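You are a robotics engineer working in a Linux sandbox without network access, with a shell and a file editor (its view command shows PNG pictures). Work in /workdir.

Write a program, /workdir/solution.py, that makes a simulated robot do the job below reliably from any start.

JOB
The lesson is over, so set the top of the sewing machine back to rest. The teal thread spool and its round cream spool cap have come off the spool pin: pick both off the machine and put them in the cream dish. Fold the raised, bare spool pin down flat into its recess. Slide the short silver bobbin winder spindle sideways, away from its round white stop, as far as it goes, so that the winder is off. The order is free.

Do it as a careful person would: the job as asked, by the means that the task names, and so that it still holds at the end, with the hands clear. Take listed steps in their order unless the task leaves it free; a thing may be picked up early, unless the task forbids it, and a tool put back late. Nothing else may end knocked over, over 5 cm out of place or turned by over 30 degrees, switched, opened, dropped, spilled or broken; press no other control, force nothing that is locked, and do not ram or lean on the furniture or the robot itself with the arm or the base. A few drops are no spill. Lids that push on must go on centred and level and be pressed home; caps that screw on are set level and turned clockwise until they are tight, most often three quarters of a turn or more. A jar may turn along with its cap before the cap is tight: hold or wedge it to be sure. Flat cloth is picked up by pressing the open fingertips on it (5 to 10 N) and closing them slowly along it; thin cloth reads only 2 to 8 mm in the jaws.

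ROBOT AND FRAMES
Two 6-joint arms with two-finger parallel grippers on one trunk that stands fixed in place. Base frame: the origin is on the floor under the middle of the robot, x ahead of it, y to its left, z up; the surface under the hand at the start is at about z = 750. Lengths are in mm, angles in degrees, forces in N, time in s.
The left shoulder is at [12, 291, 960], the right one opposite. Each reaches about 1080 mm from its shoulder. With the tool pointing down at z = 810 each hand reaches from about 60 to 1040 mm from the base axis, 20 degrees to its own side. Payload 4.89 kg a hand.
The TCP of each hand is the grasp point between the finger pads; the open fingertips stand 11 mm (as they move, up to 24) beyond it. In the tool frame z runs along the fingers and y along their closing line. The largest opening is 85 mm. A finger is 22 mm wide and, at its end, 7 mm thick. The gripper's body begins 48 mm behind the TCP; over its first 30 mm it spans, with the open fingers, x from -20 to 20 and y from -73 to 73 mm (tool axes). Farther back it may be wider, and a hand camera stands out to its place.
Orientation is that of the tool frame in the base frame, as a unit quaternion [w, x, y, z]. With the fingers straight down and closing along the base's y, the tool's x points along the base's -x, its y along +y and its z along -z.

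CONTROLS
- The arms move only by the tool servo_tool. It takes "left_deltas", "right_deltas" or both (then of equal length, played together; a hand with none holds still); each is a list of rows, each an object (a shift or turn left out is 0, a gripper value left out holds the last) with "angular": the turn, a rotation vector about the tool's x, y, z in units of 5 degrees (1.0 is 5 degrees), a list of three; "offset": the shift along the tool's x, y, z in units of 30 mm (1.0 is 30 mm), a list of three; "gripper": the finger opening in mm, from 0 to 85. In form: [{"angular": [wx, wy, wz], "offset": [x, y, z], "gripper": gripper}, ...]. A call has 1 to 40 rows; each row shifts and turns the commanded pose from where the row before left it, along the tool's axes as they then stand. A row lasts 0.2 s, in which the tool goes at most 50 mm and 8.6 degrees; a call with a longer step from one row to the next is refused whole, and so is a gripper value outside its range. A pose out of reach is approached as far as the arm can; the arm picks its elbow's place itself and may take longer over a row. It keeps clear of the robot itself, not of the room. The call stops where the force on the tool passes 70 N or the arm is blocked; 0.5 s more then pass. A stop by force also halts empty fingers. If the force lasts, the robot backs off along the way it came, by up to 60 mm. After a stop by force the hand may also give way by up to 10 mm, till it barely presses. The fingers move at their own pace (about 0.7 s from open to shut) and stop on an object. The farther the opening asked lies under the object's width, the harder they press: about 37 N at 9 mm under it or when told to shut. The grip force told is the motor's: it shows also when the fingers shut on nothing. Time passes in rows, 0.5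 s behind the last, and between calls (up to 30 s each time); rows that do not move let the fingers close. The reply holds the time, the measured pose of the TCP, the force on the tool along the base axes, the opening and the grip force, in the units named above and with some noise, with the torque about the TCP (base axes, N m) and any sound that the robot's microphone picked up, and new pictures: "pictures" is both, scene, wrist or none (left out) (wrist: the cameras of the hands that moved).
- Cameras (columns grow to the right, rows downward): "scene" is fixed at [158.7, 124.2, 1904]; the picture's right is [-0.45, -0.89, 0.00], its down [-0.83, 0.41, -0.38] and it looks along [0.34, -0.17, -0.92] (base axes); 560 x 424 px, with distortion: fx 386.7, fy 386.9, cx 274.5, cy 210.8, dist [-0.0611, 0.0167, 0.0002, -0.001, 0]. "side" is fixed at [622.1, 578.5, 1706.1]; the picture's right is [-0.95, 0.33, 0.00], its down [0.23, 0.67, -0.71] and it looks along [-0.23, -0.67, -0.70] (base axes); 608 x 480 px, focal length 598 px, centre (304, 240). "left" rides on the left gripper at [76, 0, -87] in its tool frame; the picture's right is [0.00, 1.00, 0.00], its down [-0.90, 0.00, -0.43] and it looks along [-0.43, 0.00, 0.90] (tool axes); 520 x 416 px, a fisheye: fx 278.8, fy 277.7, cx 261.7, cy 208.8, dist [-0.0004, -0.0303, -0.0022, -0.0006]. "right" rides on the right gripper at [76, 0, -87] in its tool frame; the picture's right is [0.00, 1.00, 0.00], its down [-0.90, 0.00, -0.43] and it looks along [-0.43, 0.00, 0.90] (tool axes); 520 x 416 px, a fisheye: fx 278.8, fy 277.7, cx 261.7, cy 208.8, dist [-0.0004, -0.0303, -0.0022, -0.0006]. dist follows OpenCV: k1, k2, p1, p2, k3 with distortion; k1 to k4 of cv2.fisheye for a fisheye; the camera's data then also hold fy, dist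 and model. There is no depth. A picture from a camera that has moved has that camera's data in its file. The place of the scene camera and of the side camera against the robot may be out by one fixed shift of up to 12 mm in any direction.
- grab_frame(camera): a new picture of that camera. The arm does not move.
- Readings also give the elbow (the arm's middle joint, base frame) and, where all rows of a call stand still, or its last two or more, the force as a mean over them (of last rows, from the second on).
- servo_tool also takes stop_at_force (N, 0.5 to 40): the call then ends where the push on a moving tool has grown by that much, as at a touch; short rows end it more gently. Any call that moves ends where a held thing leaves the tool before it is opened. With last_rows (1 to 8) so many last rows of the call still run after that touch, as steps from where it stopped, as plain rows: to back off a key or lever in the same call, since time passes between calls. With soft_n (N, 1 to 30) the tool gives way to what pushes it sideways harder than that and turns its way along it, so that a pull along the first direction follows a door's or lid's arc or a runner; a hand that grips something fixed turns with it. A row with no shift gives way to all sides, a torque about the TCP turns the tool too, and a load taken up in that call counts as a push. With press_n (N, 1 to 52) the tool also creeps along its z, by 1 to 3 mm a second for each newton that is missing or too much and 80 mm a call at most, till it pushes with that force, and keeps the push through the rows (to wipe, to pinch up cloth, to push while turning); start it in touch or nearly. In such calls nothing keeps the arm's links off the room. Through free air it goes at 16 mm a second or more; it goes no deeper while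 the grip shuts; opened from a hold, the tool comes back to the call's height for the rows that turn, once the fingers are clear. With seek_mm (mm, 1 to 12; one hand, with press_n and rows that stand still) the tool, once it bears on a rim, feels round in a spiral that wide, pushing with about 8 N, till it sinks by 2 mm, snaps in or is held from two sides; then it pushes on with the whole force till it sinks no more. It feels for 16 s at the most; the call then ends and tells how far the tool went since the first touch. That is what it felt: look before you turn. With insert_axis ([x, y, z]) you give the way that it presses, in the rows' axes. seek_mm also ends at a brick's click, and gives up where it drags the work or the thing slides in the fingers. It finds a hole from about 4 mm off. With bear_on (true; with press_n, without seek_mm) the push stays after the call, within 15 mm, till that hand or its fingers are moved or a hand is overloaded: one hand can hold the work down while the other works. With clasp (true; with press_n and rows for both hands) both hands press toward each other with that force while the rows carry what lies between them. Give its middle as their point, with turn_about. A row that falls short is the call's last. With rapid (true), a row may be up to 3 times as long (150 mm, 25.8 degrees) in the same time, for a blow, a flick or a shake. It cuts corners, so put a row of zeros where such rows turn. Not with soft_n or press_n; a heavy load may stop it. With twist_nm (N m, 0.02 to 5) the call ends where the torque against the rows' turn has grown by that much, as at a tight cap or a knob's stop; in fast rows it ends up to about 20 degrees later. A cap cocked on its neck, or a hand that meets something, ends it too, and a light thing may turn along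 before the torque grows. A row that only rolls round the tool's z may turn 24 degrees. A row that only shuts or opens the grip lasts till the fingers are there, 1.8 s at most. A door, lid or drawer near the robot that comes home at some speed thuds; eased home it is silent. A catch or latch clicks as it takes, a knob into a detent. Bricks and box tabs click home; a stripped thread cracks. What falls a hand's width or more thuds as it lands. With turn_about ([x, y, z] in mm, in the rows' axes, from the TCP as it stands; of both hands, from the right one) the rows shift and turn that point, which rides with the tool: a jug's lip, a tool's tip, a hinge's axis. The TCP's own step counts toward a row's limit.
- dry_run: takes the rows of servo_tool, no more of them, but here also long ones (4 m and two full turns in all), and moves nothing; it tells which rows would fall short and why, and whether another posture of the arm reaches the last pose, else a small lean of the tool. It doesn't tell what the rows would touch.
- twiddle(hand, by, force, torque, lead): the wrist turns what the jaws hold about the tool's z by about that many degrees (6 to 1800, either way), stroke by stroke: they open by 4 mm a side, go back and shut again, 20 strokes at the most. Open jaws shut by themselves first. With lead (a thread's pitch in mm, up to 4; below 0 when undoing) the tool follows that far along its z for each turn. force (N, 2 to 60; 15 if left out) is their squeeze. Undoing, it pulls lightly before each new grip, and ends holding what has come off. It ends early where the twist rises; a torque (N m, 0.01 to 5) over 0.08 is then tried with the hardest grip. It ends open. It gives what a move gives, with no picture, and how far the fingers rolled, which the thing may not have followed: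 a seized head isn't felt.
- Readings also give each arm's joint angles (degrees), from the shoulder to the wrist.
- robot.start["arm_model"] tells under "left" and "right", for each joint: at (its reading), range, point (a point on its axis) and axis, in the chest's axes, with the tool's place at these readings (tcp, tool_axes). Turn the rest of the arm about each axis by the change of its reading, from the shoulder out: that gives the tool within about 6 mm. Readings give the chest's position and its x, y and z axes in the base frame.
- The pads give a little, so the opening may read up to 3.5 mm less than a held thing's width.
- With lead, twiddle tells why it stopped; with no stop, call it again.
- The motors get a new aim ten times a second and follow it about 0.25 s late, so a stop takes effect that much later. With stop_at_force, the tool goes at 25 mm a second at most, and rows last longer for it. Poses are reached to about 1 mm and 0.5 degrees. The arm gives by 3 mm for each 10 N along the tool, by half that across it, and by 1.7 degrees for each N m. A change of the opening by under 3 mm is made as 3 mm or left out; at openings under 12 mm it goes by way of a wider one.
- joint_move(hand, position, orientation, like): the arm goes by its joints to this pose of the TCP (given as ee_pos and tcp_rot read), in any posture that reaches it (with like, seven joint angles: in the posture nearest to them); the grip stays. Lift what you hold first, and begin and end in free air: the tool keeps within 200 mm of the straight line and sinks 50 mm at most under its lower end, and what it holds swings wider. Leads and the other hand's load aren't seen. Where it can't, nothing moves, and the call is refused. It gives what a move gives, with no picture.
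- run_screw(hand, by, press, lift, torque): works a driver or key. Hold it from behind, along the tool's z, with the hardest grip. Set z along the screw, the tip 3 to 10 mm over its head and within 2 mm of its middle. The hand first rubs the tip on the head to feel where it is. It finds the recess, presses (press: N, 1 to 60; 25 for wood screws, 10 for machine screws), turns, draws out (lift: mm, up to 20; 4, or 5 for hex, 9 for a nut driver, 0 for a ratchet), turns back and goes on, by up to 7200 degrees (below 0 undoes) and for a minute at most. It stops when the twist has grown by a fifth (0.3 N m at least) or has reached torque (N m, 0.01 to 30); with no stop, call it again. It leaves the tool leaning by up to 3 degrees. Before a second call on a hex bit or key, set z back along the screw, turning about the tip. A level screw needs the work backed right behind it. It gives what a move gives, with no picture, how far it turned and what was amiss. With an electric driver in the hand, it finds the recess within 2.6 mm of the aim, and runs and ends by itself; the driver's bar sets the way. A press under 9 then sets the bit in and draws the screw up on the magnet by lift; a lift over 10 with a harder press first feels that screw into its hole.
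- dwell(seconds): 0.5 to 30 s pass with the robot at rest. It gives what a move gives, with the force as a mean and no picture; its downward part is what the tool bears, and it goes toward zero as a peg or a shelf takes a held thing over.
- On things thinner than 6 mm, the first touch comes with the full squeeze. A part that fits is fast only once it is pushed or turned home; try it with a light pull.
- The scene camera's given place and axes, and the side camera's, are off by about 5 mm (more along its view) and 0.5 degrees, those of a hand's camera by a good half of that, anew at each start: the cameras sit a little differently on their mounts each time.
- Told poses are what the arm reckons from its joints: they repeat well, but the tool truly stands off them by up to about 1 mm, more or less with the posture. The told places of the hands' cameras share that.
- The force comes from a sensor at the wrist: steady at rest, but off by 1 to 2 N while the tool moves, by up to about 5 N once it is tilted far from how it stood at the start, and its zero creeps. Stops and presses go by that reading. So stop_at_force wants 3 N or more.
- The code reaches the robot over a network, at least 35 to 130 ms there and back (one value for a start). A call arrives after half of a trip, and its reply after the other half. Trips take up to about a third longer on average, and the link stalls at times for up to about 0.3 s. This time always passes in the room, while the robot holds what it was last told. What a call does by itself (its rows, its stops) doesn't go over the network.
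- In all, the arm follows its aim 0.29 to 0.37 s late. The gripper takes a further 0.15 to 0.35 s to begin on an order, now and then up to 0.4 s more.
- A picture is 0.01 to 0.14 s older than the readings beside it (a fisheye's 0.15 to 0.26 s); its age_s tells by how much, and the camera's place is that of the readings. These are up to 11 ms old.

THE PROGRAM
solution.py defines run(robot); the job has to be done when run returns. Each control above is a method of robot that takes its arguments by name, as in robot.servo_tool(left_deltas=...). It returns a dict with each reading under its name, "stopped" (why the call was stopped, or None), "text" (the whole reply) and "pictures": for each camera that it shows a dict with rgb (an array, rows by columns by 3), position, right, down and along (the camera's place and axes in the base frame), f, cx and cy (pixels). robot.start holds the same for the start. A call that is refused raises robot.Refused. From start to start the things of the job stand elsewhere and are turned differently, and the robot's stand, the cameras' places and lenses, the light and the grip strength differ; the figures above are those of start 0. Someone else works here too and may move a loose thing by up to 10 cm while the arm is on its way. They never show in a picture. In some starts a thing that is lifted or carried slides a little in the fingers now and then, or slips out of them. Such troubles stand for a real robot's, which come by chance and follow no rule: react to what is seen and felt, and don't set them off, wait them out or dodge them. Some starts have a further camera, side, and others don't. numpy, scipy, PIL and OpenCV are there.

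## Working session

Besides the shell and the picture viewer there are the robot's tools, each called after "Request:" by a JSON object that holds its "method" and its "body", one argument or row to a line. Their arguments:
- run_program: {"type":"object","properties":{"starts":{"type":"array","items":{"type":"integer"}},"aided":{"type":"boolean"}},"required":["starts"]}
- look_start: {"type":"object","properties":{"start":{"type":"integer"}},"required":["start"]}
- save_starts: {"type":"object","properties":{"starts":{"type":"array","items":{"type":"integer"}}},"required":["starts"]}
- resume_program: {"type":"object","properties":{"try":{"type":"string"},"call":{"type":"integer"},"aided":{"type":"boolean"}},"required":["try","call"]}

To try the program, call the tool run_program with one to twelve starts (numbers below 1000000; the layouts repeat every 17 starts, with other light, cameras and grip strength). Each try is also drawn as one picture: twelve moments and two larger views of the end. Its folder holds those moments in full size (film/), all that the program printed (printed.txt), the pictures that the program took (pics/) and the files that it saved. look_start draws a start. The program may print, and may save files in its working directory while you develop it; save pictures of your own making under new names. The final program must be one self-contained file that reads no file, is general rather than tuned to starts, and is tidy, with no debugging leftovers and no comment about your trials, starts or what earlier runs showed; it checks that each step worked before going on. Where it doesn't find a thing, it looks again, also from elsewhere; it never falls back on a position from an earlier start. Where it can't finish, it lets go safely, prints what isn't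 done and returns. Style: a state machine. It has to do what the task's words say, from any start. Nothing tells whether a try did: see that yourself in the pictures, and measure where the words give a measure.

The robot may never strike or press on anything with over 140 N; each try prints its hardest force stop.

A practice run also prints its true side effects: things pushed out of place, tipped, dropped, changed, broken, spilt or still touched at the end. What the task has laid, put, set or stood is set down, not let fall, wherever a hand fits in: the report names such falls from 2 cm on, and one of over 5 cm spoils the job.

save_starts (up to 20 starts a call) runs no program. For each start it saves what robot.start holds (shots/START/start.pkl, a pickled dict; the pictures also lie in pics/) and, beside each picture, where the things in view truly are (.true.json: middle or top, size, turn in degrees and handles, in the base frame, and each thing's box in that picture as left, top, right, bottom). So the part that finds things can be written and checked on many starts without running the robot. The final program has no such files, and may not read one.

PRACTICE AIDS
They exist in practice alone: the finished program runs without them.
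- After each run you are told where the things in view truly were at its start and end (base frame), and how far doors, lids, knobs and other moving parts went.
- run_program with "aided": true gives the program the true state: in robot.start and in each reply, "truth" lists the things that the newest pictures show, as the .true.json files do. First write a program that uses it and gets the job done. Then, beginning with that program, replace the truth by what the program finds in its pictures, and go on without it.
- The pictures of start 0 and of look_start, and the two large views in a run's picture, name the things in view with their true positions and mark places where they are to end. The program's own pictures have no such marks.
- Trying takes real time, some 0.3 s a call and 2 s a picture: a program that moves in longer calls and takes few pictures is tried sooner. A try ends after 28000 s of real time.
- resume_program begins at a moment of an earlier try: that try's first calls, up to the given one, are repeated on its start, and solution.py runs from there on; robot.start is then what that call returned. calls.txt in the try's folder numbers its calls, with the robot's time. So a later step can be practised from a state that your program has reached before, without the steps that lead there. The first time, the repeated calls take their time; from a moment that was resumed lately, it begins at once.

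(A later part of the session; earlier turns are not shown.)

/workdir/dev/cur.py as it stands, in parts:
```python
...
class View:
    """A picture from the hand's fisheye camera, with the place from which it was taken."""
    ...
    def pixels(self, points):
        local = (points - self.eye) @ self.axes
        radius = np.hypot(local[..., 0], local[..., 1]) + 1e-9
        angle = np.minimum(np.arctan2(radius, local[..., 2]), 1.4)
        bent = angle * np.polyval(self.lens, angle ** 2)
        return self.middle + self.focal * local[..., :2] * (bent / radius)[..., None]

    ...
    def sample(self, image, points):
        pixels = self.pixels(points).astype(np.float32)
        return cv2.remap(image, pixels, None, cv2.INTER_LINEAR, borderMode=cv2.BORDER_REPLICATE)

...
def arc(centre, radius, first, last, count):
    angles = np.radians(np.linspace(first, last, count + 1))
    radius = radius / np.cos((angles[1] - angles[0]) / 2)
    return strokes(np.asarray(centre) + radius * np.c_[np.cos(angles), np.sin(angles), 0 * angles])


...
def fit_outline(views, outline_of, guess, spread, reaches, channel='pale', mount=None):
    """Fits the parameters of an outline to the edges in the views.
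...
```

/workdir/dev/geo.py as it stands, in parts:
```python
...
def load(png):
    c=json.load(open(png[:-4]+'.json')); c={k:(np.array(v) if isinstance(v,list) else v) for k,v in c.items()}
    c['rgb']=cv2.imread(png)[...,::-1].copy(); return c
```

```bash
cd /workdir && cat src/c_job.py
```

```text
# ------------------------------------------------------------------------------- the hand

class Trouble(Exception):
    """Something didn't go as planned."""


class Hand:
    """An arm, steered by the point midway between its fingertips."""

    def __init__(self, robot, side):
        self.robot, self.side = robot, side
        self.read(robot.start)

    def read(self, reply):
        self.axes = Rotation.from_quat(np.roll(reply[f'{self.side}_tcp_rot'], -1)).as_matrix()
        self.opening = reply[f'{self.side}_opening']
        self.holding = reply[f'{self.side}_grip_force'] > 5
        self.tip = reply[f'{self.side}_ee_pos'] + tip_reach(self.opening) * self.axes[:, 2]

    def servo(self, rows, **options):
        """Plays the rows. Returns why they were stopped, or None."""
        for first in range(0, len(rows), 40):
            reply = self.robot.servo_tool(**{f'{self.side}_deltas': rows[first:first + 40]}, **options)
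            self.read(reply)
            if reply['stopped']:
                return reply['stopped']
        return None

    def move(self, tip, axes=None, step=40.0):
        """Goes straight to a pose, and corrects once what is then missing."""
        axes = self.axes if axes is None else axes
        for _ in range(2):
            shift = tip - self.tip - tip_reach(self.opening) * (axes - self.axes)[:, 2]
            twist = Rotation.from_matrix(self.axes.T @ axes).as_rotvec(degrees=True)
            if np.linalg.norm(shift) < 1.5 and np.linalg.norm(twist) < 1.0:
                return
            count = int(max(np.linalg.norm(shift) / step, np.linalg.norm(twist) / 8)) + 1
            stages = self.axes @ Rotation.from_rotvec(np.outer(range(count), twist / count), degrees=True).as_matrix()
            stopped = self.servo([{'offset': (shift @ stage / count / 30).tolist(),
                                   'angular': (twist / count / 5).tolist()} for stage in stages])
            if stopped:
                raise Trouble(stopped)
        if np.linalg.norm(tip - self.tip) > 4:
            raise Trouble('the arm fell short')

    def follow(self, shifts, **options):
        """Makes these small shifts without turning. Tells whether it was stopped."""
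        return self.servo([{'offset': (shift @ self.axes / 30).tolist()} for shift in shifts], **options) is not None

    def feel(self, shift, force=3.0, step=2.0):
        """Goes slowly until the push has grown by `force`. Tells whether it did."""
        count = int(np.linalg.norm(shift) / step) + 1
        return self.follow([shift / count] * count, stop_at_force=force)

    def grip(self, opening):
        self.servo([{'gripper': float(min(opening, WIDE_OPEN))}])

    def settle(self):
        self.servo([{}])

    def picture(self):
        self.settle()
        return self.robot.grab_frame(camera=self.side)['pictures'][self.side]


# -------------------------------------------------------------------------------- the job

STEPS = {
    'spool': 'put the thread spool in the dish',
    'cap': 'put the spool cap in the dish',
    'pin': 'fold the spool pin flat',
    'winder': 'slide the bobbin winder off',
}
MOST_TRIES = {'spool': 10, 'cap': 10, 'pin': 3, 'winder': 3}
MOST_TROUBLES = 12
LEAN = -15.0            # over the machine the hand leans towards the arm, which adds to its reach

# In the base frame.
RIGHT_HAND_PARKED = np.array([300.0, -420.0, 1310.0])
LOOKOUTS = np.array([[590.0, 70.0, 1240.0], [560.0, -130.0, 1240.0], [560.0, 270.0, 1240.0], [450.0, 70.0, 1240.0]])

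# In the machine's frame.
SURVEY_POSES = [((-35, 60, 120), 0, -25), ((15, 65, CRUISE), 0, -6), ((0, 68, CRUISE), -90, -10)]
BARE_SPOTS = [(-45, 60, 0), (-45, 130, 0), (-45, 0, 0)]
TOP_PLACES = [(-30, 170, 0), (-30, -30, 0)]
TABLE_PLACES = [(x, y, -MACHINE_HEIGHT) for x in (-185, -280) for y in (60, -140, 260)]
BEFORE_MACHINE = -175.0
REST = (-150, 60, 160)


@dataclass(frozen=True)
class Loose:
    """How a loose thing is found and handled."""
    find: object
    roomy_place: tuple      # in the recess, where the fingers fit on both sides of it
    drag_play: float        # how far off the recess's middle the fingertips may press on it
    dish_offset: float      # where it lies from the dish's middle, away from the other thing


LOOSE = {'spool': Loose(find_spool, (-4, 60, 0), 8.0, 13.0), 'cap': Loose(find_cap, (0, 73, 0), 1.0, 22.0)}


class State(Enum):
    PARK = auto()
    SURVEY = auto()
    CHOOSE = auto()
    LOCATE = auto()
    DRAG = auto()
    PICK = auto()
    CARRY = auto()
    PLACE = auto()
    INSPECT = auto()
    FOLD = auto()
    SLIDE = auto()
    RECOVER = auto()
    SET_ASIDE = auto()
    LEAVE = auto()
    END = auto()


class Job:
    """Each state is the method of its name, which returns the next state.

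    A step begins with a look (LOCATE or INSPECT), and each action leads back to that look: a step
    is done only once it is seen to be. A second round through the steps checks that they still hold.
    """

    def __init__(self, robot):
        self.robot = robot
        self.hand = Hand(robot, 'left')
        self.scene = Scene()
        self.mount = np.zeros(6)
        self.top_z = None
        self.agenda = 2 * list(STEPS)
        self.done = dict.fromkeys(STEPS, False)
        self.tries = Counter()
        self.troubles = 0
        self.things = {}
        self.expected = {}
        self.grasp = None
        self.pin_low = False

    def run(self):
        state = State.PARK
        while state is not State.END:
            try:
                state = getattr(self, state.name.lower())()
            except (Trouble, self.robot.Refused) as trouble:
                print(f'{state.name}: {trouble}')
                self.troubles += 1
                state = State.RECOVER if self.troubles <= MOST_TROUBLES + 3 else State.END
        undone = [words for step, words in STEPS.items() if not self.done[step]]
        print(f'Not done: {"; ".join(undone)}.' if undone else 'All done.')

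    @property
    def step(self):
        return self.agenda[0]

    @property
    def machine(self):
        return self.scene.machine

    # ---- states

    def park(self):
        Hand(self.robot, 'right').move(RIGHT_HAND_PARKED)
        return State.SURVEY

    def survey(self):
        """Finds the machine and the dish, and how the camera sits on the hand."""
        views = [self.seek_machine()]
        views += [self.look_from(self.machine.to_base(tip), yaw, pitch) for tip, yaw, pitch in SURVEY_POSES]
        self.calibrate(views, 6.0, (14, 9, 5))
        if self.top_z is None:
            self.top_z = self.touch_top()
        self.machine.origin[2] = self.top_z
        self.calibrate(views, 0.2, (5, 3, 3))
        self.scene.dish = find_dish(views[0], self.machine)
        if self.scene.dish is None:
            self.seek_dish()
        return State.CHOOSE

    def choose(self):
        if not self.agenda:
            return State.LEAVE
        return State.LOCATE if self.step in LOOSE else State.INSPECT

    def locate(self):
        thing = self.things[self.step] = self.seek_thing()
        if thing is None:
            return self.conclude(False)
        self.expected[self.step] = thing.centre
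        if self.scene.in_dish(thing.centre):
            return self.conclude(True)
        behind = self.machine.to_own(thing.centre)[0] > 0 and not self.scene.on_top(thing.centre)
        if behind or not self.may_try():
            return self.conclude(False)
        draggable = self.scene.in_recess(thing.centre)
        self.grasp = plan_grasp(self.step, thing, self.scene, 2.0 if draggable and self.tries[self.step] < 4 else 0.8)
        if self.grasp is not None:
            return State.PICK
        return State.DRAG if draggable else self.conclude(False)

    def drag(self):
        """Slides the thing along the recess, under the fingertips, to where it can be gripped."""
        hand, loose, thing = self.hand, LOOSE[self.step], self.things[self.step]
        own = self.machine.to_own(thing.centre)
        top = [np.clip(own[0], -loose.drag_play, loose.drag_play), max(own[1], 32.0), own[2] + thing.half_height]
        axes = tool_axes(self.machine.yaw - 90, -20)
        hand.grip(14)
        self.approach(self.machine.to_base(top) - 11 * axes[:, 0], axes, 12)
        if not hand.feel(20 * axes[:, 2]):
            raise Trouble(f'the fingers did not meet the {self.step}')
        shift = (self.machine.to_base(loose.roomy_place) - thing.centre) * [1, 1, 0]
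        hand.follow([0 * shift] * 3 + [shift / 12] * 12, press_n=5)
        hand.move(hand.tip - 50 * axes[:, 2], axes)
        return State.LOCATE

    def pick(self):
        hand, grasp = self.hand, self.grasp
        along = grasp.axes[:, 2]
        hand.grip(grasp.width + PLAY)
        self.approach(grasp.tip, grasp.axes, 25)
        if hand.feel(grasp.tip - hand.tip):
            if np.linalg.norm(grasp.tip - hand.tip) > 6:
                raise Trouble(f'the fingers met something before they were round the {self.step}')
            hand.feel(-along, force=20)
        hand.grip(grasp.width - PINCH)
        if not hand.holding or abs(hand.opening - grasp.width) > 4:
            hand.grip(grasp.width + PLAY)
            raise Trouble(f'the {self.step} is not in the fingers')
        hand.move(hand.tip + LIFT * UP, grasp.axes, step=10)
        hand.move(hand.tip - STAND_OFF * along, grasp.axes, step=20)
        return State.CARRY

    def carry(self):
        self.check_hold()
        self.seek_dish(self.carrying_pitch())
        return State.PLACE

    def place(self):
        """Sets the thing down by touch, in the free half of the dish."""
        hand, grasp, usual = self.hand, self.grasp, LOOSE[self.step].dish_offset
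        view = self.look_from(self.scene.dish + 45 * UP, pitch=self.carrying_pitch())
        dish = find_dish(view, self.machine)
        if dish is None or spacing(dish, self.scene.dish) > 10:
            raise Trouble('the dish has been moved')
        self.scene.dish = dish
        side, offset = self.free_half(view)
        crosswise = grasp.width < SPOOL_RADIUS * 2 and not grasp.thing.upright
        axes = tool_axes(wrap(heading(side) + 90 * crosswise, 180), self.carrying_pitch())
        centre = self.scene.below(dish) + offset * side + grasp.thing.half_height * UP
        tip = centre + axes @ grasp.axes.T @ (grasp.tip - grasp.thing.centre)
        hand.move(np.r_[tip[:2], hand.tip[2]], axes)
        self.lower(tip)
        if offset > usual + 3:
            hand.feel((usual - offset) * side, force=6)
            hand.feel(-25 * UP)
        if abs(hand.tip[2] - tip[2]) > 5 and fit_dish(self.look(), dish)[1] < 0.5:
            raise Trouble('the dish is no longer under the hand')
        self.release()
        return State.LOCATE

    def inspect(self):
        view = self.look_at(self.machine.origin, 10)
        if self.step == 'pin':
            angle = pin_angle(view, self.machine)
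            worked = angle is not None and abs(angle) < 3
            self.pin_low |= worked
            free = not any(thing and self.scene.in_recess(thing.centre) for thing in self.things.values())
        else:
            worked = winder_gap(view, self.machine) < 4
            free = self.pin_low
        if worked or not free or not self.may_try():
            return self.conclude(worked)
        return State.FOLD if self.step == 'pin' else State.SLIDE

    def fold(self):
        """Leads the pin down its arc with the shut fingers, and presses it home."""
        hand = self.hand
        way = self.machine.to_base([pin_point(angle, 80, 3) - [0, 6.5, 0] for angle in np.linspace(100, 0, 36)])
        hand.grip(0)
        self.travel(way[0], tool_axes(self.machine.yaw, LEAN))
        if not hand.follow(np.diff(way, axis=0), stop_at_force=30):
            hand.feel(-12 * UP, force=6, step=0.6)
        self.pin_low = self.machine.to_own(hand.tip)[2] < 6
        hand.move(hand.tip + 40 * UP)
        return State.INSPECT

    def slide(self):
        """Pinches the spindle and takes it away from its stop, to the end of its slot."""
        hand = self.hand
        spindle = self.machine.to_base(SPINDLE_ON + 7.5 * UP)
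        hand.grip(20)
        self.travel(spindle + 15 * UP, tool_axes(self.machine.yaw - 90, LEAN))
        if hand.feel(spindle - hand.tip, force=5):
            raise Trouble('the fingers met something before they were round the spindle')
        hand.grip(0)
        start, gripped = hand.tip, abs(hand.opening - 2 * SPINDLE_RADIUS) < 3
        for force in (9, 14, 22):
            if gripped and spacing(hand.tip, start) < SPINDLE_TRAVEL - 1:
                hand.feel((SPINDLE_TRAVEL + 4) * direction(self.machine.yaw + 90), force, step=0.4)
        hand.grip(20)
        hand.move(hand.tip + 40 * UP)
        return State.INSPECT

    def recover(self):
        """Backs away, then goes on with what is in the fingers, or looks at everything anew."""
        hand = self.hand
        hand.settle()
        carrying = self.grasp is not None and hand.holding
        if self.grasp is not None and not carrying:
            self.expected[self.step] = self.scene.below(hand.tip)
            self.grasp = None
        if hand.holding and not carrying:
            hand.grip(hand.opening + 14)
        if self.machine is not None and self.machine.to_own(hand.tip)[2] < CRUISE - 40:
            hand.move(hand.tip + 60 * (UP if carrying else -hand.axes[:, 2]), step=15)
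        if self.troubles > MOST_TROUBLES or not self.agenda:
            return State.SET_ASIDE if carrying else State.LEAVE
        return State.CARRY if carrying else State.SURVEY

    def set_aside(self):
        """Sets what it can't bring to the dish down on the table."""
        spot = max(self.machine.to_base(TABLE_PLACES[:3]), key=lambda place: spacing(place, self.scene.dish))
        self.travel(spot + 100 * UP, tool_axes(self.machine.yaw, self.carrying_pitch()))
        self.lower(spot + self.grasp.thing.half_height * UP)
        self.release()
        return State.LEAVE

    def leave(self):
        if self.machine is not None:
            self.travel(self.machine.to_base(REST), tool_axes(self.machine.yaw))
        return State.END

    # ---- keeping count

    def may_try(self):
        self.tries[self.step] += 1
        return self.tries[self.step] <= MOST_TRIES[self.step]

    def conclude(self, worked):
        self.done[self.agenda.pop(0)] = worked
        return State.CHOOSE

    # ---- moving

    def travel(self, tip, axes):
        """Goes straight to a pose where that keeps clear of the machine, else at cruising height."""
        hand = self.hand
        if self.machine is not None:
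            places = np.linspace(hand.tip, tip, int(np.linalg.norm(tip - hand.tip) / 15) + 2)[:, None]
            points = hand_points(hand.opening)[::3]
            if min(self.machine.distance(places + points @ pose.T).min() for pose in (hand.axes, axes)) < 16:
                cruise = self.machine.origin[2] + CRUISE
                hand.move(np.r_[hand.tip[:2], max(hand.tip[2], cruise)])
                hand.move(np.r_[tip[:2], max(tip[2], cruise)], axes)
        hand.move(tip, axes)

    def approach(self, tip, axes, short):
        """Comes in along the fingers, to `short` mm before a place."""
        self.travel(tip - STAND_OFF * axes[:, 2], axes)
        self.hand.move(tip - short * axes[:, 2], axes, step=25)

    def carrying_pitch(self):
        """A spool that is held by its ends may roll; anything else has to stay as level as it lay."""
        return 0.0 if self.grasp.width == SPOOL_LENGTH else self.grasp.pitch

    def check_hold(self):
        if not self.hand.holding:
            raise Trouble(f'the {self.step} has left the fingers')

    def lower(self, tip):
        """Lowers the held thing until it touches, about where the fingertips are at `tip`."""
        self.hand.move(tip + 35 * UP)
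        touched = self.hand.feel(-58 * UP, step=1.5)
        self.check_hold()
        if not touched:
            raise Trouble(f'there is nothing under the {self.step}')

    def release(self):
        self.hand.grip(self.hand.opening + 7)
        self.expected[self.step] = self.hand.tip
        self.grasp = None
        self.hand.move(self.hand.tip + 80 * UP, step=20)

    def free_half(self, view):
        """In which direction from the dish's middle, and how far, the held thing has room."""
        usual = LOOSE[self.step].dish_offset
        name = 'cap' if self.step == 'spool' else 'spool'
        other = LOOSE[name].find([view], self.scene) if self.done[name] else None
        if other is None or not self.scene.in_dish(other.centre):
            return direction(self.machine.yaw + (180 if self.step == 'spool' else 0)), usual
        away = (self.scene.dish - other.centre) * [1, 1, 0]
        side = unit(away if other.upright else np.cross(other.axis, UP))
        side *= np.copysign(1.0, side @ away)
        return side, np.clip(SPOOL_RADIUS + CAP_RADIUS + 1 - side @ away, usual, usual + 11)

    # ---- looking

    def look(self):
        return View(self.hand.picture(), self.hand.opening, self.mount)

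    def look_from(self, tip, yaw=0.0, pitch=0.0):
        self.travel(tip, tool_axes(self.machine.yaw + yaw, pitch))
        if self.grasp is None and self.hand.opening < WIDE_OPEN - 5:
            self.hand.grip(WIDE_OPEN)
        return self.look()

    def look_at(self, place, aside):
        """Looks closely at a place, a little from one side, and notes if the machine or dish has shifted."""
        x, y, z = self.machine.to_own(place)
        if not self.scene.on_top(place):
            view = self.look_from(self.machine.to_base([min(x + 10, BEFORE_MACHINE), y + aside, z + 120]))
            dish = find_dish(view, self.machine)
            if dish is not None:
                self.scene.dish = dish
            return view
        tip = [min(x, 0) + 28, np.clip(y + aside, -20, 170), CRUISE]
        view = self.look_from(self.machine.to_base(tip), pitch=LEAN)
        machine, _, quality = fit_machine([view], self.machine, 0.05, (9, 5, 3))
        if quality < 0.5:
            raise Trouble('the machine is not where it was')
        if spacing(machine.origin, self.machine.origin) > 1.0:
            self.scene.machine = machine
        return view

    def seek_machine(self):
        """Returns the view in which it was found."""
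        for lookout in LOOKOUTS:
            self.travel(lookout, tool_axes(0))
            self.hand.grip(WIDE_OPEN)
            view = self.look()
            machine = find_machine(view)
            if machine is not None:
                self.scene.machine = machine
                return view
        raise Trouble('the sewing machine is not in sight')

    def calibrate(self, views, height_spread, reaches):
        machine, mount, quality = fit_machine(views, self.machine, height_spread, reaches, self.mount)
        if quality < 0.6:
            raise Trouble('the views of the machine do not agree')
        self.scene.machine, self.mount = machine, mount

    def touch_top(self):
        """The height of the machine's top, by a light touch."""
        self.hand.grip(0)
        for spot in self.machine.to_base(BARE_SPOTS):
            self.travel(spot + 35 * UP, tool_axes(self.machine.yaw))
            touched = self.hand.feel(-27 * UP) or self.hand.feel(-18 * UP, step=1.0)
            height = self.hand.tip[2]
            self.hand.move(spot + 50 * UP)
            if touched and height < spot[2] + 8:
                return height
        raise Trouble('the top of the machine was not felt where it was seen')

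    def seek_dish(self, pitch=0.0):
        known = [] if self.scene.dish is None else [self.scene.below(self.scene.dish)]
        for place in [*known, *self.machine.to_base(TABLE_PLACES)]:
            dish = find_dish(self.look_from(place + 180 * UP, pitch=pitch), self.machine)
            if dish is not None:
                self.scene.dish = dish
                return
        raise Trouble('the dish is not in sight')

    def seek_thing(self):
        """Looks where the thing is expected, then all round; measures it from two sides."""
        find = LOOSE[self.step].find
        places = [self.expected[self.step]] if self.step in self.expected else []
        places += [self.machine.to_base(RECESS.mean(axis=0)), self.scene.dish]
        for place, aside in product([*places, *self.machine.to_base(TOP_PLACES + TABLE_PLACES)], (-45, 45)):
            views = [self.look_at(place, aside)]
            thing = find(views, self.scene)
            if thing is not None:
                views.append(self.look_at(thing.centre, -aside))
                thing = find(views, self.scene)
            if thing is not None:
                return thing
        return None


def run(robot):
    Job(robot).run()
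```

```bash
cd /workdir && ls runs | tail -12; ls runs/019_start5 runs/019_start5/pics | head -80; grep -n "" runs/019_start5/msg.txt | sed -n 1,140p | cut -c1-170
```

```text
017_start29
018_start37
018_start44
018_start46
019_start0
019_start1
019_start2
019_start3
019_start4
019_start5
019_start6
019_start7
runs/019_start5:
calls.txt
film
film.png
log.pkl
msg.txt
pics
printed.txt
solution.py

runs/019_start5/pics:
000_left.json
000_left.png
000_right.json
000_right.png
000_scene.json
000_scene.png
000_side.json
000_side.png
006_left.json
006_left.png
009_left.json
009_left.png
013_left.json
013_left.png
016_left.json
016_left.png
029_left.json
029_left.png
033_left.json
033_left.png
048_left.json
048_left.png
052_left.json
052_left.png
065_left.json
065_left.png
069_left.json
069_left.png
080_left.json
080_left.png
083_left.json
083_left.png
088_left.json
088_left.png
092_left.json
092_left.png
105_left.json
105_left.png
108_left.json
108_left.png
126_left.json
126_left.png
129_left.json
129_left.png
133_left.json
133_left.png
136_left.json
136_left.png
140_left.json
140_left.png
143_left.json
143_left.png
146_left.json
146_left.png
149_left.json
149_left.png
154_left.json
154_left.png
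157_left.json
157_left.png
162_left.json
162_left.png
165_left.json
165_left.png
169_left.json
169_left.png
173_left.json
173_left.png
177_left.json
1:PARK ['spool'] t=0 call 0
2:SURVEY ['spool'] t=2 call 1
3:      pic 0
4:      c6 n4 - own [-35.5  60.2 119.8] F [ 0.5 -0.8 -0.3] open 85.1 gf 0 
5:      c7 n1 - own [-35.4  60.  120. ] F [ 0.1 -1.2 -0.4] open 85.1 gf 0 
6:      pic 1
7:      c9 n3 - own [ 15.4  64.8 116.4] F [ 0.  -0.7  0. ] open 85.1 gf 0 
8:      c10 n1 - own [ 15.5  64.9 116.1] F [ 0.1 -1.  -0.5] open 85.1 gf 0 
9:      pic 2
10:      c12 n12 - own [  0.1  68.4 114.4] F [-0.2 -0.3  0.5] open 85.1 gf 0 
11:      c13 n1 - own [  0.   68.4 114.4] F [-0.2  0.1  0.7] open 85.1 gf 0 
12:      pic 3
13:      c15 n1 - own [ -1.   70.3 103.6] F [-0.2  0.2  0.7] open 0.0 gf 25 
14:      c16 n12 - own [-45.3  59.7  34.9] F [-0.4 -0.4  0. ] open 0.0 gf 25 
15:      c17 n14 3.0 own [-45.2  59.5   8.6] F [ 0.1 -0.5  0.4] open 0.0 gf 25 
16:      c18 n19 3.0 own [-45.1  59.4  -1.2] F [0.2 0.1 0.9] open 0.0 gf 25 stopped in row 14 : FORCE; the commanded pose now lies on the row's line, as far along as the 
17:      c19 n2 - own [-45.1  60.5  49.6] F [ 0.  -0.1 -0.4] open 0.0 gf 24 
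18:  # machine [ 628.3  -61.2 1044.3] 0.24 mount [-4.  -0.3  3.8  0.1 -0.1 -0.1] dish [442.8 138.6 784.4]
19:CHOOSE ['spool'] t=28 call 19
20:LOCATE ['spool'] t=28 call 19
21:      c20 n2 - own [-44.7  60.6 115.2] F [ 0.2  0.5 -0.1] open 0.0 gf 25 
22:      c21 n2 - own [ 26.3  15.  114.8] F [ 0.5 -0.7  0. ] open 0.0 gf 25 
23:      c22 n1 - own [ 23.2  14.9 128.6] F [ 0.2 -0.3 -0.3] open 85.1 gf 0 
24:      c23 n1 - own [ 23.2  14.9 128.6] F [ 0.3 -0.2 -0.3] open 85.1 gf 0 
25:      pic 4
26:      c25 n2 - own [ 27.8  76.7 115.1] F [-0.2 -1.  -0.3] open 85.1 gf 0 
27:      c26 n1 - own [ 27.9  76.7 114.8] F [ 0.3 -1.3 -0.6] open 85.1 gf 0 
28:      pic 5
29:  # found own [ -0.4  31.7 -13.5] from dish [ 185.  -168.1  246.3] head 89 rise -0.02 err [ 0.8 -0.5 -0.2]
30:  # plan_grasp None
31:DRAG ['spool'] t=35 call 27
32:      c28 n1 - own [ 31.6  76.6 101.2] F [ 0.3 -1.3 -0.7] open 13.7 gf 0 
33:      c29 n12 - own [ -0.2  59.4 106.8] F [-0.1  0.3 -0.1] open 13.7 gf 0 
34:      c30 n4 - own [-0.3 25.4 13.6] F [ 0.2 -0.1  0.4] open 13.7 gf 0 
35:      c31 n11 3.0 own [-0.8 20.2 -0.8] F [0.1 0.1 1.1] open 13.7 gf 0 stopped in row 11 : FORCE; the commanded pose now lies on the row's line, as far along as the too
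36:      c32 n15 - own [-3.7 45.  -2.4] F [ 0.2 -5.  10.1] open 15.1 gf 4 
37:      c33 n2 - own [-3.9 63.4 40.6] F [ 0.1 -0.3 -0.1] open 13.7 gf 0 
38:      c34 n1 - own [-3.7 61.9 44.7] F [-0.3  0.1 -0.3] open 13.7 gf 0 
39:LOCATE ['spool'] t=50 call 34
40:      c35 n2 - own [ -4.3  62.4 114.6] F [-0.4  0.2 -0.1] open 13.7 gf 0 
41:      c36 n12 - own [ 27.9 -14.  114.9] F [ 0.1 -0.7 -0.4] open 13.7 gf 0 
42:      c37 n1 - own [ 24.  -14.1 128.5] F [ 0.3 -0.4 -0.4] open 85.1 gf 0 
43:      c38 n1 - own [ 24.  -14.1 128.5] F [ 0.1 -0.5 -0.4] open 85.1 gf 0 
44:      pic 6
45:      c40 n3 - own [ 24.7  98.8 115.3] F [ 0.1 -1.2 -0.2] open 85.1 gf 0 
46:      c41 n1 - own [ 24.8  98.7 115.6] F [-0.1 -1.7 -0.5] open 85.1 gf 0 
47:      pic 7
48:  # found own [ -3.6  53.  -13.5] from dish [ 181.6 -146.8  246.3] head 89 rise 0.00 err [ 0.4 -0.2  0.8]
49:  # plan_grasp (-1, -20, 48.0, '[ -3.6  53.  -11.5]', 3.5)
50:PICK ['spool'] t=60 call 42
51:      c43 n1 - own [ 27.1  98.7 107.1] F [-0.1 -1.4 -0.6] open 58.0 gf 0 
52:      c44 n3 - own [-41.5  53.9  91.1] F [ 0.8 -0.9 -0.2] open 58.0 gf 0 
53:      c45 n4 - own [-11.6  52.9  11.5] F [ 0.4 -0.8  0.2] open 58.0 gf 0 
54:      c46 n13 3.0 own [ -3.   52.4 -10.8] F [ 0.4 -1.6 -0.5] open 58.0 gf 0 
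55:      c47 n1 - own [ -2.3  52.3 -12.6] F [ 0.3 -1.3 -0.6] open 48.1 gf 26 
56:      c48 n3 - own [-2.9 52.7 15.2] F [ 0.4 -1.1 -0.7] open 48.1 gf 26 
57:      c49 n6 - own [-39.8  53.6 118.1] F [ 0.4 -0.9 -0.3] open 48.1 gf 25 
58:CARRY ['spool'] t=73 call 49
59:      c50 n6 - own [-185.9  199.9  115.3] F [-0.3 -0.1 -0.3] open 48.1 gf 25 
60:      c51 n6 - own [-184.1  200.2 -107.5] F [ 0.1 -0.1 -0.4] open 48.1 gf 26 
61:      c52 n1 - own [-184.4  200.4 -107.5] F [-0.3 -0.7 -0.4] open 48.1 gf 25 
62:      pic 8
63:PLACE ['spool'] t=78 call 53
64:      c54 n3 - own [-184.5  201.4 -214.8] F [-0.2 -0.2 -0.2] open 48.1 gf 26 
65:      c55 n1 - own [-184.5  201.4 -214.7] F [ 0.  -0.6 -0.1] open 48.1 gf 26 
66:      pic 9
67:      c57 n1 - own [-196.6  201.7 -215.5] F [ 0.4  0.4 -0.3] open 48.1 gf 26 
68:      c58 n1 - own [-196.5  201.5 -237.3] F [-0.2  0.3  0.5] open 48.1 gf 26 
69:      c59 n39 3.0 own [-196.9  201.9 -271.9] F [ 0.3 -0.3  0.3] open 48.1 gf 25 stopped in row 25 : FORCE; the commanded pose now lies on the row's line, as far along 
70:      c60 n1 - own [-196.9  202.  -270.4] F [ 0.  -0.3  0.3] open 55.6 gf 0 
71:      c61 n5 - own [-196.7  201.5 -190. ] F [0.1 0.  0.1] open 55.6 gf 0 
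72:LOCATE ['spool'] t=90 call 61
73:      c62 n2 - own [-187.3  157.  -150.7] F [ 0.1 -0.2 -0.2] open 55.6 gf 0 
74:      c63 n1 - own [-187.4  156.9 -141.3] F [ 0.1  0.2 -0.6] open 85.1 gf 0 
75:      c64 n1 - own [-187.4  156.9 -141.3] F [-0.1  0.2 -0.2] open 85.1 gf 0 
76:      pic 10
77:      c66 n3 - own [-190.4  245.9 -154.7] F [-0.5 -0.4 -0.4] open 85.1 gf 0 
78:      c67 n1 - own [-190.   245.8 -154.6] F [ 0.  -0.6  0. ] open 85.1 gf 0 
79:      pic 11
80:  # found own [-199.4  201.1 -274.5] from dish [-15.   -1.2 -13.6] head 90 rise -0.00 err [ 0.   0.  -0.2]
81:CHOOSE ['cap'] t=96 call 68
82:LOCATE ['cap'] t=96 call 68
83:      c69 n7 - own [-190.2  247.2  115.2] F [ 0.7  0.1 -0.2] open 85.1 gf 0 
84:      c70 n8 - own [ 27.6  14.9 114.8] F [ 0.5 -0.6 -0.1] open 85.1 gf 0 
85:      c71 n1 - own [ 27.9  15.  114.5] F [-0.1 -0.7 -0.5] open 85.1 gf 0 
86:      pic 12
87:      c73 n4 - own [ 27.9 147.2 115.4] F [-0.1 -0.9 -0.3] open 85.1 gf 0 
88:      c74 n1 - own [ 27.9 146.9 115.5] F [ 0.1 -1.  -0.3] open 85.1 gf 0 
89:      pic 13
90:  # found own [  1.9 101.1 -20. ] from dish [ 186.6 -100.3  240.9] head 0 rise 1.00 err [-0.3 -0.  -0.7]
91:  # plan_grasp None
92:DRAG ['cap'] t=104 call 75
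93:      c76 n1 - own [ 31.5 147.  101.9] F [ 0.1 -1.1 -0.4] open 14.0 gf 0 
94:      c77 n12 - own [  1.7 128.7  93.6] F [-0.1  0.3  0.6] open 14.0 gf 0 
95:      c78 n4 - own [ 0.5 94.6  1.4] F [-0.4 -0.2  0.6] open 14.0 gf 0 
96:      c79 n11 3.0 own [  0.7  90.1 -10.2] F [0.2 0.4 0.9] open 14.0 gf 0 stopped in row 10 : FORCE; the commanded pose now lies on the row's line, as far along as the 
97:      c80 n15 - own [ -1.7  62.3 -10. ] F [-0.5  1.1  2.5] open 14.0 gf 0 
98:      c81 n2 - own [-2.2 79.2 37.1] F [-0.3 -0.1 -0.4] open 14.0 gf 0 
99:LOCATE ['cap'] t=119 call 81
100:      c82 n12 - own [ 28.4  55.6 115.1] F [-0.3 -0.6 -0.8] open 14.0 gf 0 
101:      c83 n1 - own [ 24.6  55.6 128.2] F [-0.1 -0.7 -0.1] open 85.1 gf 0 
102:      c84 n1 - own [ 24.6  55.6 128.2] F [ 0.1 -0.5 -0.2] open 85.1 gf 0 
103:      pic 14
104:      c86 n2 - own [ 27.4 119.  115.4] F [ 0.6 -1.3 -0.7] open 85.1 gf 0 
105:      c87 n1 - own [ 27.5 118.9 115.1] F [-0.1 -1.  -0.8] open 85.1 gf 0 
106:      pic 15
107:  # found own [ -0.1  73.1 -20. ] from dish [ 184.8 -128.3  240.9] head 0 rise 1.00 err [-0.2 -0.  -0.7]
108:  # plan_grasp (0, -20, 43.0, '[ -0.1  73.1 -22.5]', 3.5)
109:PICK ['cap'] t=128 call 88
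110:      c89 n1 - own [ 30.1 118.9 105.6] F [ 0.1 -0.8 -0.5] open 53.3 gf 0 
111:      c90 n3 - own [-37.1  73.2  80.4] F [ 0.6 -1.3 -0.7] open 53.3 gf 0 
112:      c91 n4 - own [-8.5 73.   0.7] F [ 0.3 -1.2 -0.2] open 53.3 gf 0 
113:      c92 n13 3.0 own [ -0.5  72.6 -22.2] F [ 0.5 -1.2 -0.2] open 53.3 gf 0 
114:      c93 n1 - own [ -0.4  72.5 -22.8] F [-0.1 -0.7  2.5] open 43.2 gf 25 
115:      c94 n3 - own [-0.1 72.7  4.4] F [ 0.  -1.  -0.6] open 43.2 gf 25 
116:      c95 n3 - own [-15.   72.6  45.8] F [ 0.1 -0.9 -0.3] open 43.2 gf 25 
117:  ! drop at [-15.   72.6  45.8]
118:      c96 n1 - own [-15.8  72.6  47.7] F [ 0.  -1.  -0.7] open 54.7 gf 0 
119:      c97 n1 - own [-14.7  72.6  44.9] F [ 0.4 -0.8 -0.7] open 36.7 gf 0 
120:RECOVER ['cap'] t=145 call 97
121:      c98 n1 - own [-14.8  72.5  44.9] F [ 0.  -0.7 -0.6] open 36.7 gf 0 
122:      c99 n4 - own [-35.4  73.1 101.6] F [-0.2 -0.7 -0.5] open 36.7 gf 0 
123:SURVEY ['cap'] t=147 call 99
124:      c100 n3 - own [-37.4 130.5 195.6] F [-0.6 -0.7 -0.2] open 36.7 gf 0 
125:      c101 n1 - own [-37. 131. 208.] F [-0.1 -0.3 -0.6] open 85.1 gf 0 
126:      c102 n1 - own [-37. 131. 208.] F [-0.3  0.3 -0.3] open 85.1 gf 0 
127:      pic 16
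128:      c104 n4 - own [-35.5  60.8 120.3] F [ 0.4 -0.8 -0.2] open 85.1 gf 0 
129:      c105 n1 - own [-35.5  60.7 120.4] F [ 0.5 -0.9 -0.2] open 85.1 gf 0 
130:      pic 17
131:      c107 n3 - own [ 15.3  64.  115.3] F [-0.1  0.  -0.1] open 85.1 gf 0 
132:      c108 n1 - own [ 15.7  64.2 115.1] F [-0.2 -0.3 -0.3] open 85.1 gf 0 
133:      pic 18
134:      c110 n12 - own [  0.1  67.7 114.8] F [ 0.1 -0.2 -0.1] open 85.1 gf 0 
135:      c111 n1 - own [  0.3  68.1 114.7] F [ 0.2 -0.1  0.2] open 85.1 gf 0 
136:      pic 19
137:  # machine [ 628.6  -61.  1044.1] 0.24 mount [-3.7 -0.2  4.   0.1 -0.1 -0.1] dish [443.  139.1 784.4]
138:CHOOSE ['cap'] t=160 call 112
139:LOCATE ['cap'] t=160 call 112
140:      c113 n12 - own [ 13.2  27.4 114.6] F [-0.1 -1.1 -0.9] open 85.1 gf 0 
```

```bash
cd /workdir && python - <<'E'
import cv2,numpy as np
ims=[cv2.imread('runs/019_start5/pics/%s_left.png'%n) for n in ('126','129','133','136')] 
import glob
print(sorted(glob.glob('runs/019_start5/pics/*left.png')))
import pickle
L=pickle.load(open('runs/019_start5/log.pkl','rb'))
ims=[L[i][1]['rgb'][:,:,::-1] for i in (19,20,21,22)]
cv2.imwrite('/tmp/a.png',cv2.resize(np.vstack([np.hstack(ims[:2]),np.hstack(ims[2:])]),None,fx=1.4,fy=1.4,interpolation=cv2.INTER_CUBIC))
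print(L[21][2]['spool cap'])
E
```

```text
['runs/019_start5/pics/000_left.png', 'runs/019_start5/pics/006_left.png', 'runs/019_start5/pics/009_left.png', 'runs/019_start5/pics/013_left.png', 'runs/019_start5/pics/016_left.png', 'runs/019_start5/pics/029_left.png', 'runs/019_start5/pics/033_left.png', 'runs/019_start5/pics/048_left.png', 'runs/019_start5/pics/052_left.png', 'runs/019_start5/pics/065_left.png', 'runs/019_start5/pics/069_left.png', 'runs/019_start5/pics/080_left.png', 'runs/019_start5/pics/083_left.png', 'runs/019_start5/pics/088_left.png', 'runs/019_start5/pics/092_left.png', 'runs/019_start5/pics/105_left.png', 'runs/019_start5/pics/108_left.png', 'runs/019_start5/pics/126_left.png', 'runs/019_start5/pics/129_left.png', 'runs/019_start5/pics/133_left.png', 'runs/019_start5/pics/136_left.png', 'runs/019_start5/pics/140_left.png', 'runs/019_start5/pics/143_left.png', 'runs/019_start5/pics/146_left.png', 'runs/019_start5/pics/149_left.png', 'runs/019_start5/pics/154_left.png', 'runs/019_start5/pics/157_left.png', 'runs/019_start5/pics/162_left.png', 'runs/019_start5/pics/165_left.png', 'runs/019_start5/pics/169_left.png', 'runs/019_start5/pics/173_left.png', 'runs/019_start5/pics/177_left.png', 'runs/019_start5/pics/180_left.png', 'runs/019_start5/pics/184_left.png', 'runs/019_start5/pics/187_left.png', 'runs/019_start5/pics/190_left.png', 'runs/019_start5/pics/193_left.png', 'runs/019_start5/pics/197_left.png', 'runs/019_start5/pics/200_left.png', 'runs/019_start5/pics/203_left.png', 'runs/019_start5/pics/206_left.png', 'runs/019_start5/pics/210_left.png', 'runs/019_start5/pics/213_left.png', 'runs/019_start5/pics/219_left.png', 'runs/019_start5/pics/234_left.png', 'runs/019_start5/pics/237_left.png', 'runs/019_start5/pics/253_left.png', 'runs/019_start5/pics/258_left.png',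 'runs/019_start5/pics/261_left.png', 'runs/019_start5/pics/268_left.png', 'runs/019_start5/pics/271_left.png', 'runs/019_start5/pics/274_left.png', 'runs/019_start5/pics/277_left.png', 'runs/019_start5/pics/283_left.png', 'runs/019_start5/pics/286_left.png', 'runs/019_start5/pics/290_left.png', 'runs/019_start5/pics/293_left.png', 'runs/019_start5/pics/296_left.png', 'runs/019_start5/pics/300_left.png', 'runs/019_start5/pics/304_left.png', 'runs/019_start5/pics/307_left.png', 'runs/019_start5/pics/310_left.png', 'runs/019_start5/pics/313_left.png', 'runs/019_start5/pics/318_left.png', 'runs/019_start5/pics/321_left.png', 'runs/019_start5/pics/325_left.png', 'runs/019_start5/pics/328_left.png', 'runs/019_start5/pics/331_left.png', 'runs/019_start5/pics/334_left.png', 'runs/019_start5/pics/337_left.png', 'runs/019_start5/pics/341_left.png', 'runs/019_start5/pics/347_left.png', 'runs/019_start5/pics/349_left.png']
{'name': 'spool cap', 'centre': [640.0, 23.0, 1025.0], 'size': [43.0, 43.0, 13.0], 'yaw': 116.0, 'tilt': 0, 'foot_top_z': [1018.0, 1031.0]}
```

View /tmp/a.png

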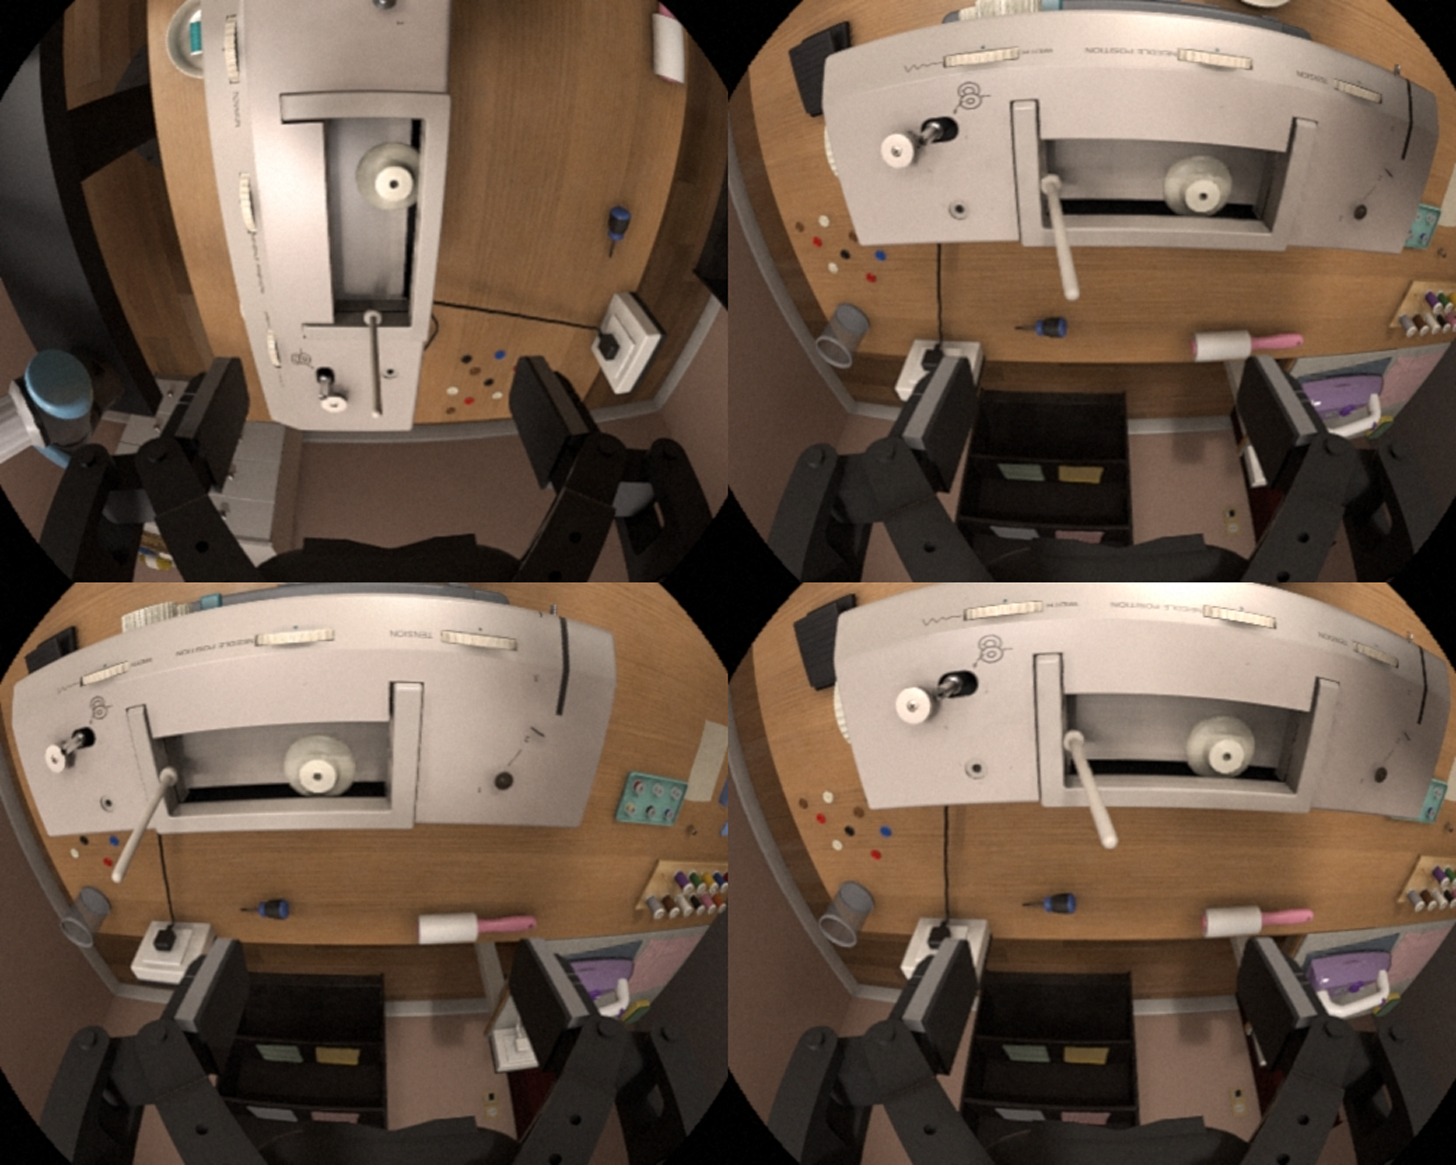

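```bash
cd /workdir && python - <<'E'
import cv2,numpy as np,pickle,sys
sys.path.insert(0,'dev')
from cur import *
L=pickle.load(open('runs/019_start5/log.pkl','rb'))
cr=[]
for i in (12,13,14,15,19,20,21,22):
    st,p,tr,names,op,m,dish,mount=L[i]
    v=View(p,op,mount); c=np.array(tr['spool cap']['centre']); px=v.pixels(c).astype(int)
    print(i,tr['spool cap'])
    im=cv2.copyMakeBorder(p['rgb'][:,:,::-1],50,50,50,50,0)[px[1]+5:px[1]+95,px[0]+5:px[0]+95]
    cr.append(cv2.resize(im,None,fx=4,fy=4,interpolation=cv2.INTER_CUBIC))
cv2.imwrite('/tmp/a.png',np.vstack([np.hstack(cr[:4]),np.hstack(cr[4:])]))
E
```

```text
12 {'name': 'spool cap', 'centre': [630.0, 40.0, 1025.0], 'size': [43.0, 43.0, 13.0], 'yaw': 90.0, 'tilt': 180, 'foot_top_z': [1018.0, 1031.0]}
13 {'name': 'spool cap', 'centre': [630.0, 40.0, 1025.0], 'size': [43.0, 43.0, 13.0], 'yaw': 90.0, 'tilt': 180, 'foot_top_z': [1018.0, 1031.0]}
14 {'name': 'spool cap', 'centre': [628.0, 12.0, 1025.0], 'size': [43.0, 43.0, 13.0], 'yaw': 90.0, 'tilt': 180, 'foot_top_z': [1018.0, 1031.0]}
15 {'name': 'spool cap', 'centre': [628.0, 12.0, 1025.0], 'size': [43.0, 43.0, 13.0], 'yaw': 90.0, 'tilt': 180, 'foot_top_z': [1018.0, 1031.0]}
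19 {'name': 'spool cap', 'centre': [640.0, 23.0, 1025.0], 'size': [43.0, 43.0, 13.0], 'yaw': 116.0, 'tilt': 0, 'foot_top_z': [1018.0, 1031.0]}
20 {'name': 'spool cap', 'centre': [640.0, 23.0, 1025.0], 'size': [43.0, 43.0, 13.0], 'yaw': 116.0, 'tilt': 0, 'foot_top_z': [1018.0, 1031.0]}
21 {'name': 'spool cap', 'centre': [640.0, 23.0, 1025.0], 'size': [43.0, 43.0, 13.0], 'yaw': 116.0, 'tilt': 0, 'foot_top_z': [1018.0, 1031.0]}
22 {'name': 'spool cap', 'centre': [640.0, 23.0, 1025.0], 'size': [43.0, 43.0, 13.0], 'yaw': 116.0, 'tilt': 0, 'foot_top_z': [1018.0, 1031.0]}
```

View /tmp/a.png

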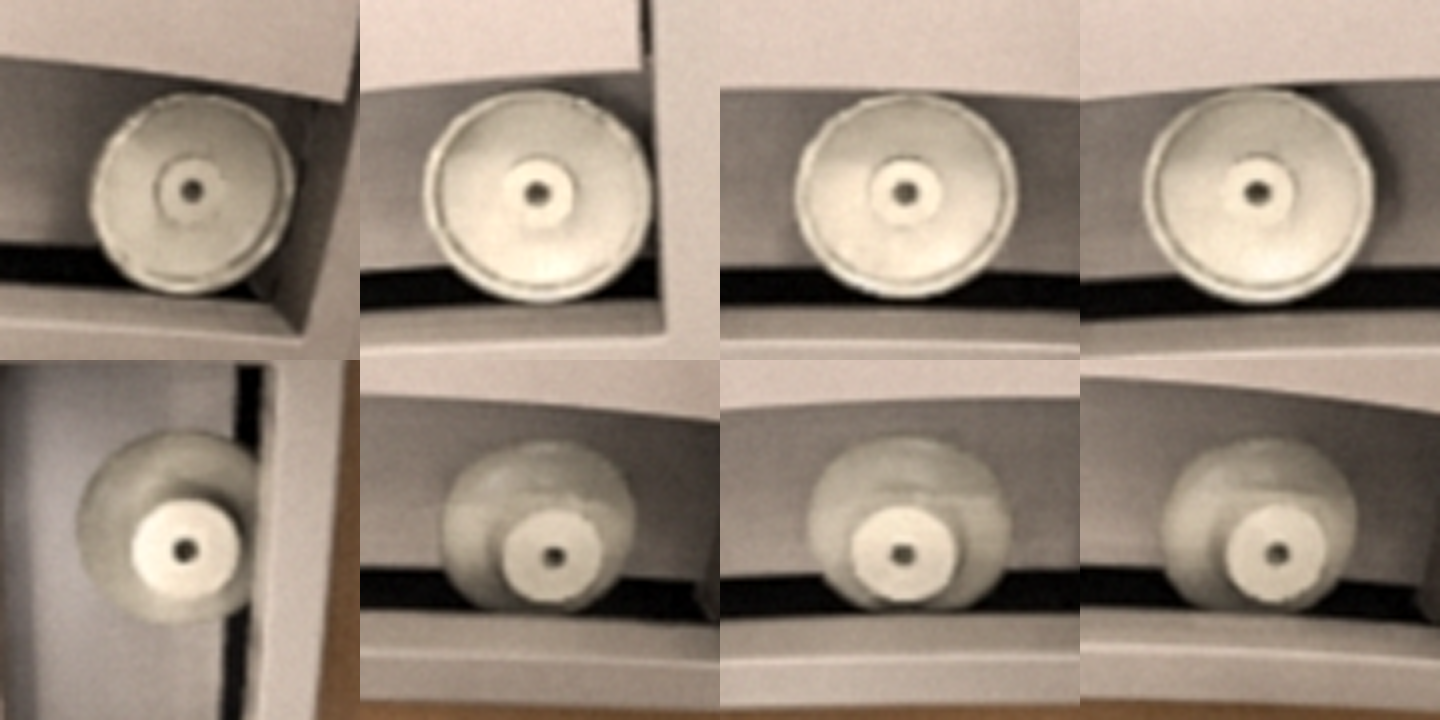

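```bash
cd /workdir && python - <<'E'
import cv2,numpy as np,pickle,sys,glob,json
sys.path.insert(0,'dev')
from cur import *
np.set_printoptions(precision=2,suppress=True,linewidth=200)
from collections import Counter
c=Counter()
for f in glob.glob('shots/*/pics/*scene.true.json')+glob.glob('shots/*/pics/*side.true.json'):
    d=json.load(open(f)); d=d if isinstance(d,list) else d.get('things',d)
    for t in d:
        if isinstance(t,dict) and t.get('name')=='spool cap': c[t.get('tilt')]+=1
print(c)
L=pickle.load(open('runs/019_start5/log.pkl','rb'))
vs=[View(L[i][1],L[i][4],L[i][7]) for i in (17,18,19,20,21,22,23)]
print(L[20][5])
c0=np.array([640.,23,1031])
def out(p,v): return np.concatenate([arc(p[:3],p[3],0,360,24),arc(p[:3],2.4,360,0,12)])
p,q=fit_outline(vs,out,np.r_[c0,10],[5,5,5,5],(4,3,2)); print(p,q)
def out2(r,v): return arc(np.r_[p[:2],r[0]],r[1],0,360,40)
r,q=fit_outline(vs,out2,[1020,21.5],[5,2],(4,3,2)); print(r,q)
for v in vs:
    a=np.linspace(0,2*np.pi,32,endpoint=False)
    pts=p[:3]+np.arange(16.)[:,None,None]*np.c_[np.cos(a),np.sin(a),0*a]
    R=v.sample(v.pale,pts); R/=np.median(R[5:8]); print(np.median(R,axis=1), 'min drop',np.percentile((R[:-3]-R[3:])[7:11].max(0),[10,25,50]))
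E
```

```text
Counter({180: 34})
(array([ 628.61,  -61.01, 1044.14]), np.float64(0.23581935214689986))
[ 639.92   23.75 1030.55   10.43] 0.9841269841269841
[1019.16   20.93] 0.6642857142857143
[0.54 0.59 0.72 0.88 0.99 1.   0.99 1.   1.01 1.01 0.93 0.76 0.64 0.63 0.61 0.62] min drop [0.24 0.29 0.38]
[0.35 0.4  0.61 0.86 0.99 1.   1.   1.   1.   0.97 0.86 0.7  0.65 0.68 0.69 0.66] min drop [0.22 0.27 0.34]
[0.22 0.27 0.53 0.86 1.01 1.01 0.99 0.99 0.99 0.96 0.87 0.75 0.67 0.67 0.67 0.7 ] min drop [0.19 0.3  0.41]
[0.27 0.34 0.6  0.87 0.99 1.01 1.   1.   1.01 0.99 0.88 0.7  0.63 0.62 0.65 0.65] min drop [0.23 0.26 0.33]
[0.33 0.38 0.59 0.86 0.98 1.   1.   1.   1.01 0.99 0.89 0.75 0.66 0.66 0.68 0.7 ] min drop [0.22 0.26 0.33]
[0.34 0.4  0.61 0.85 0.98 1.   1.   1.01 1.01 0.99 0.88 0.72 0.64 0.63 0.61 0.6 ] min drop [0.23 0.24 0.32]
[0.35 0.4  0.57 0.84 0.99 1.01 0.99 1.   1.   0.98 0.88 0.68 0.62 0.65 0.7  0.7 ] min drop [0.22 0.26 0.38]
```

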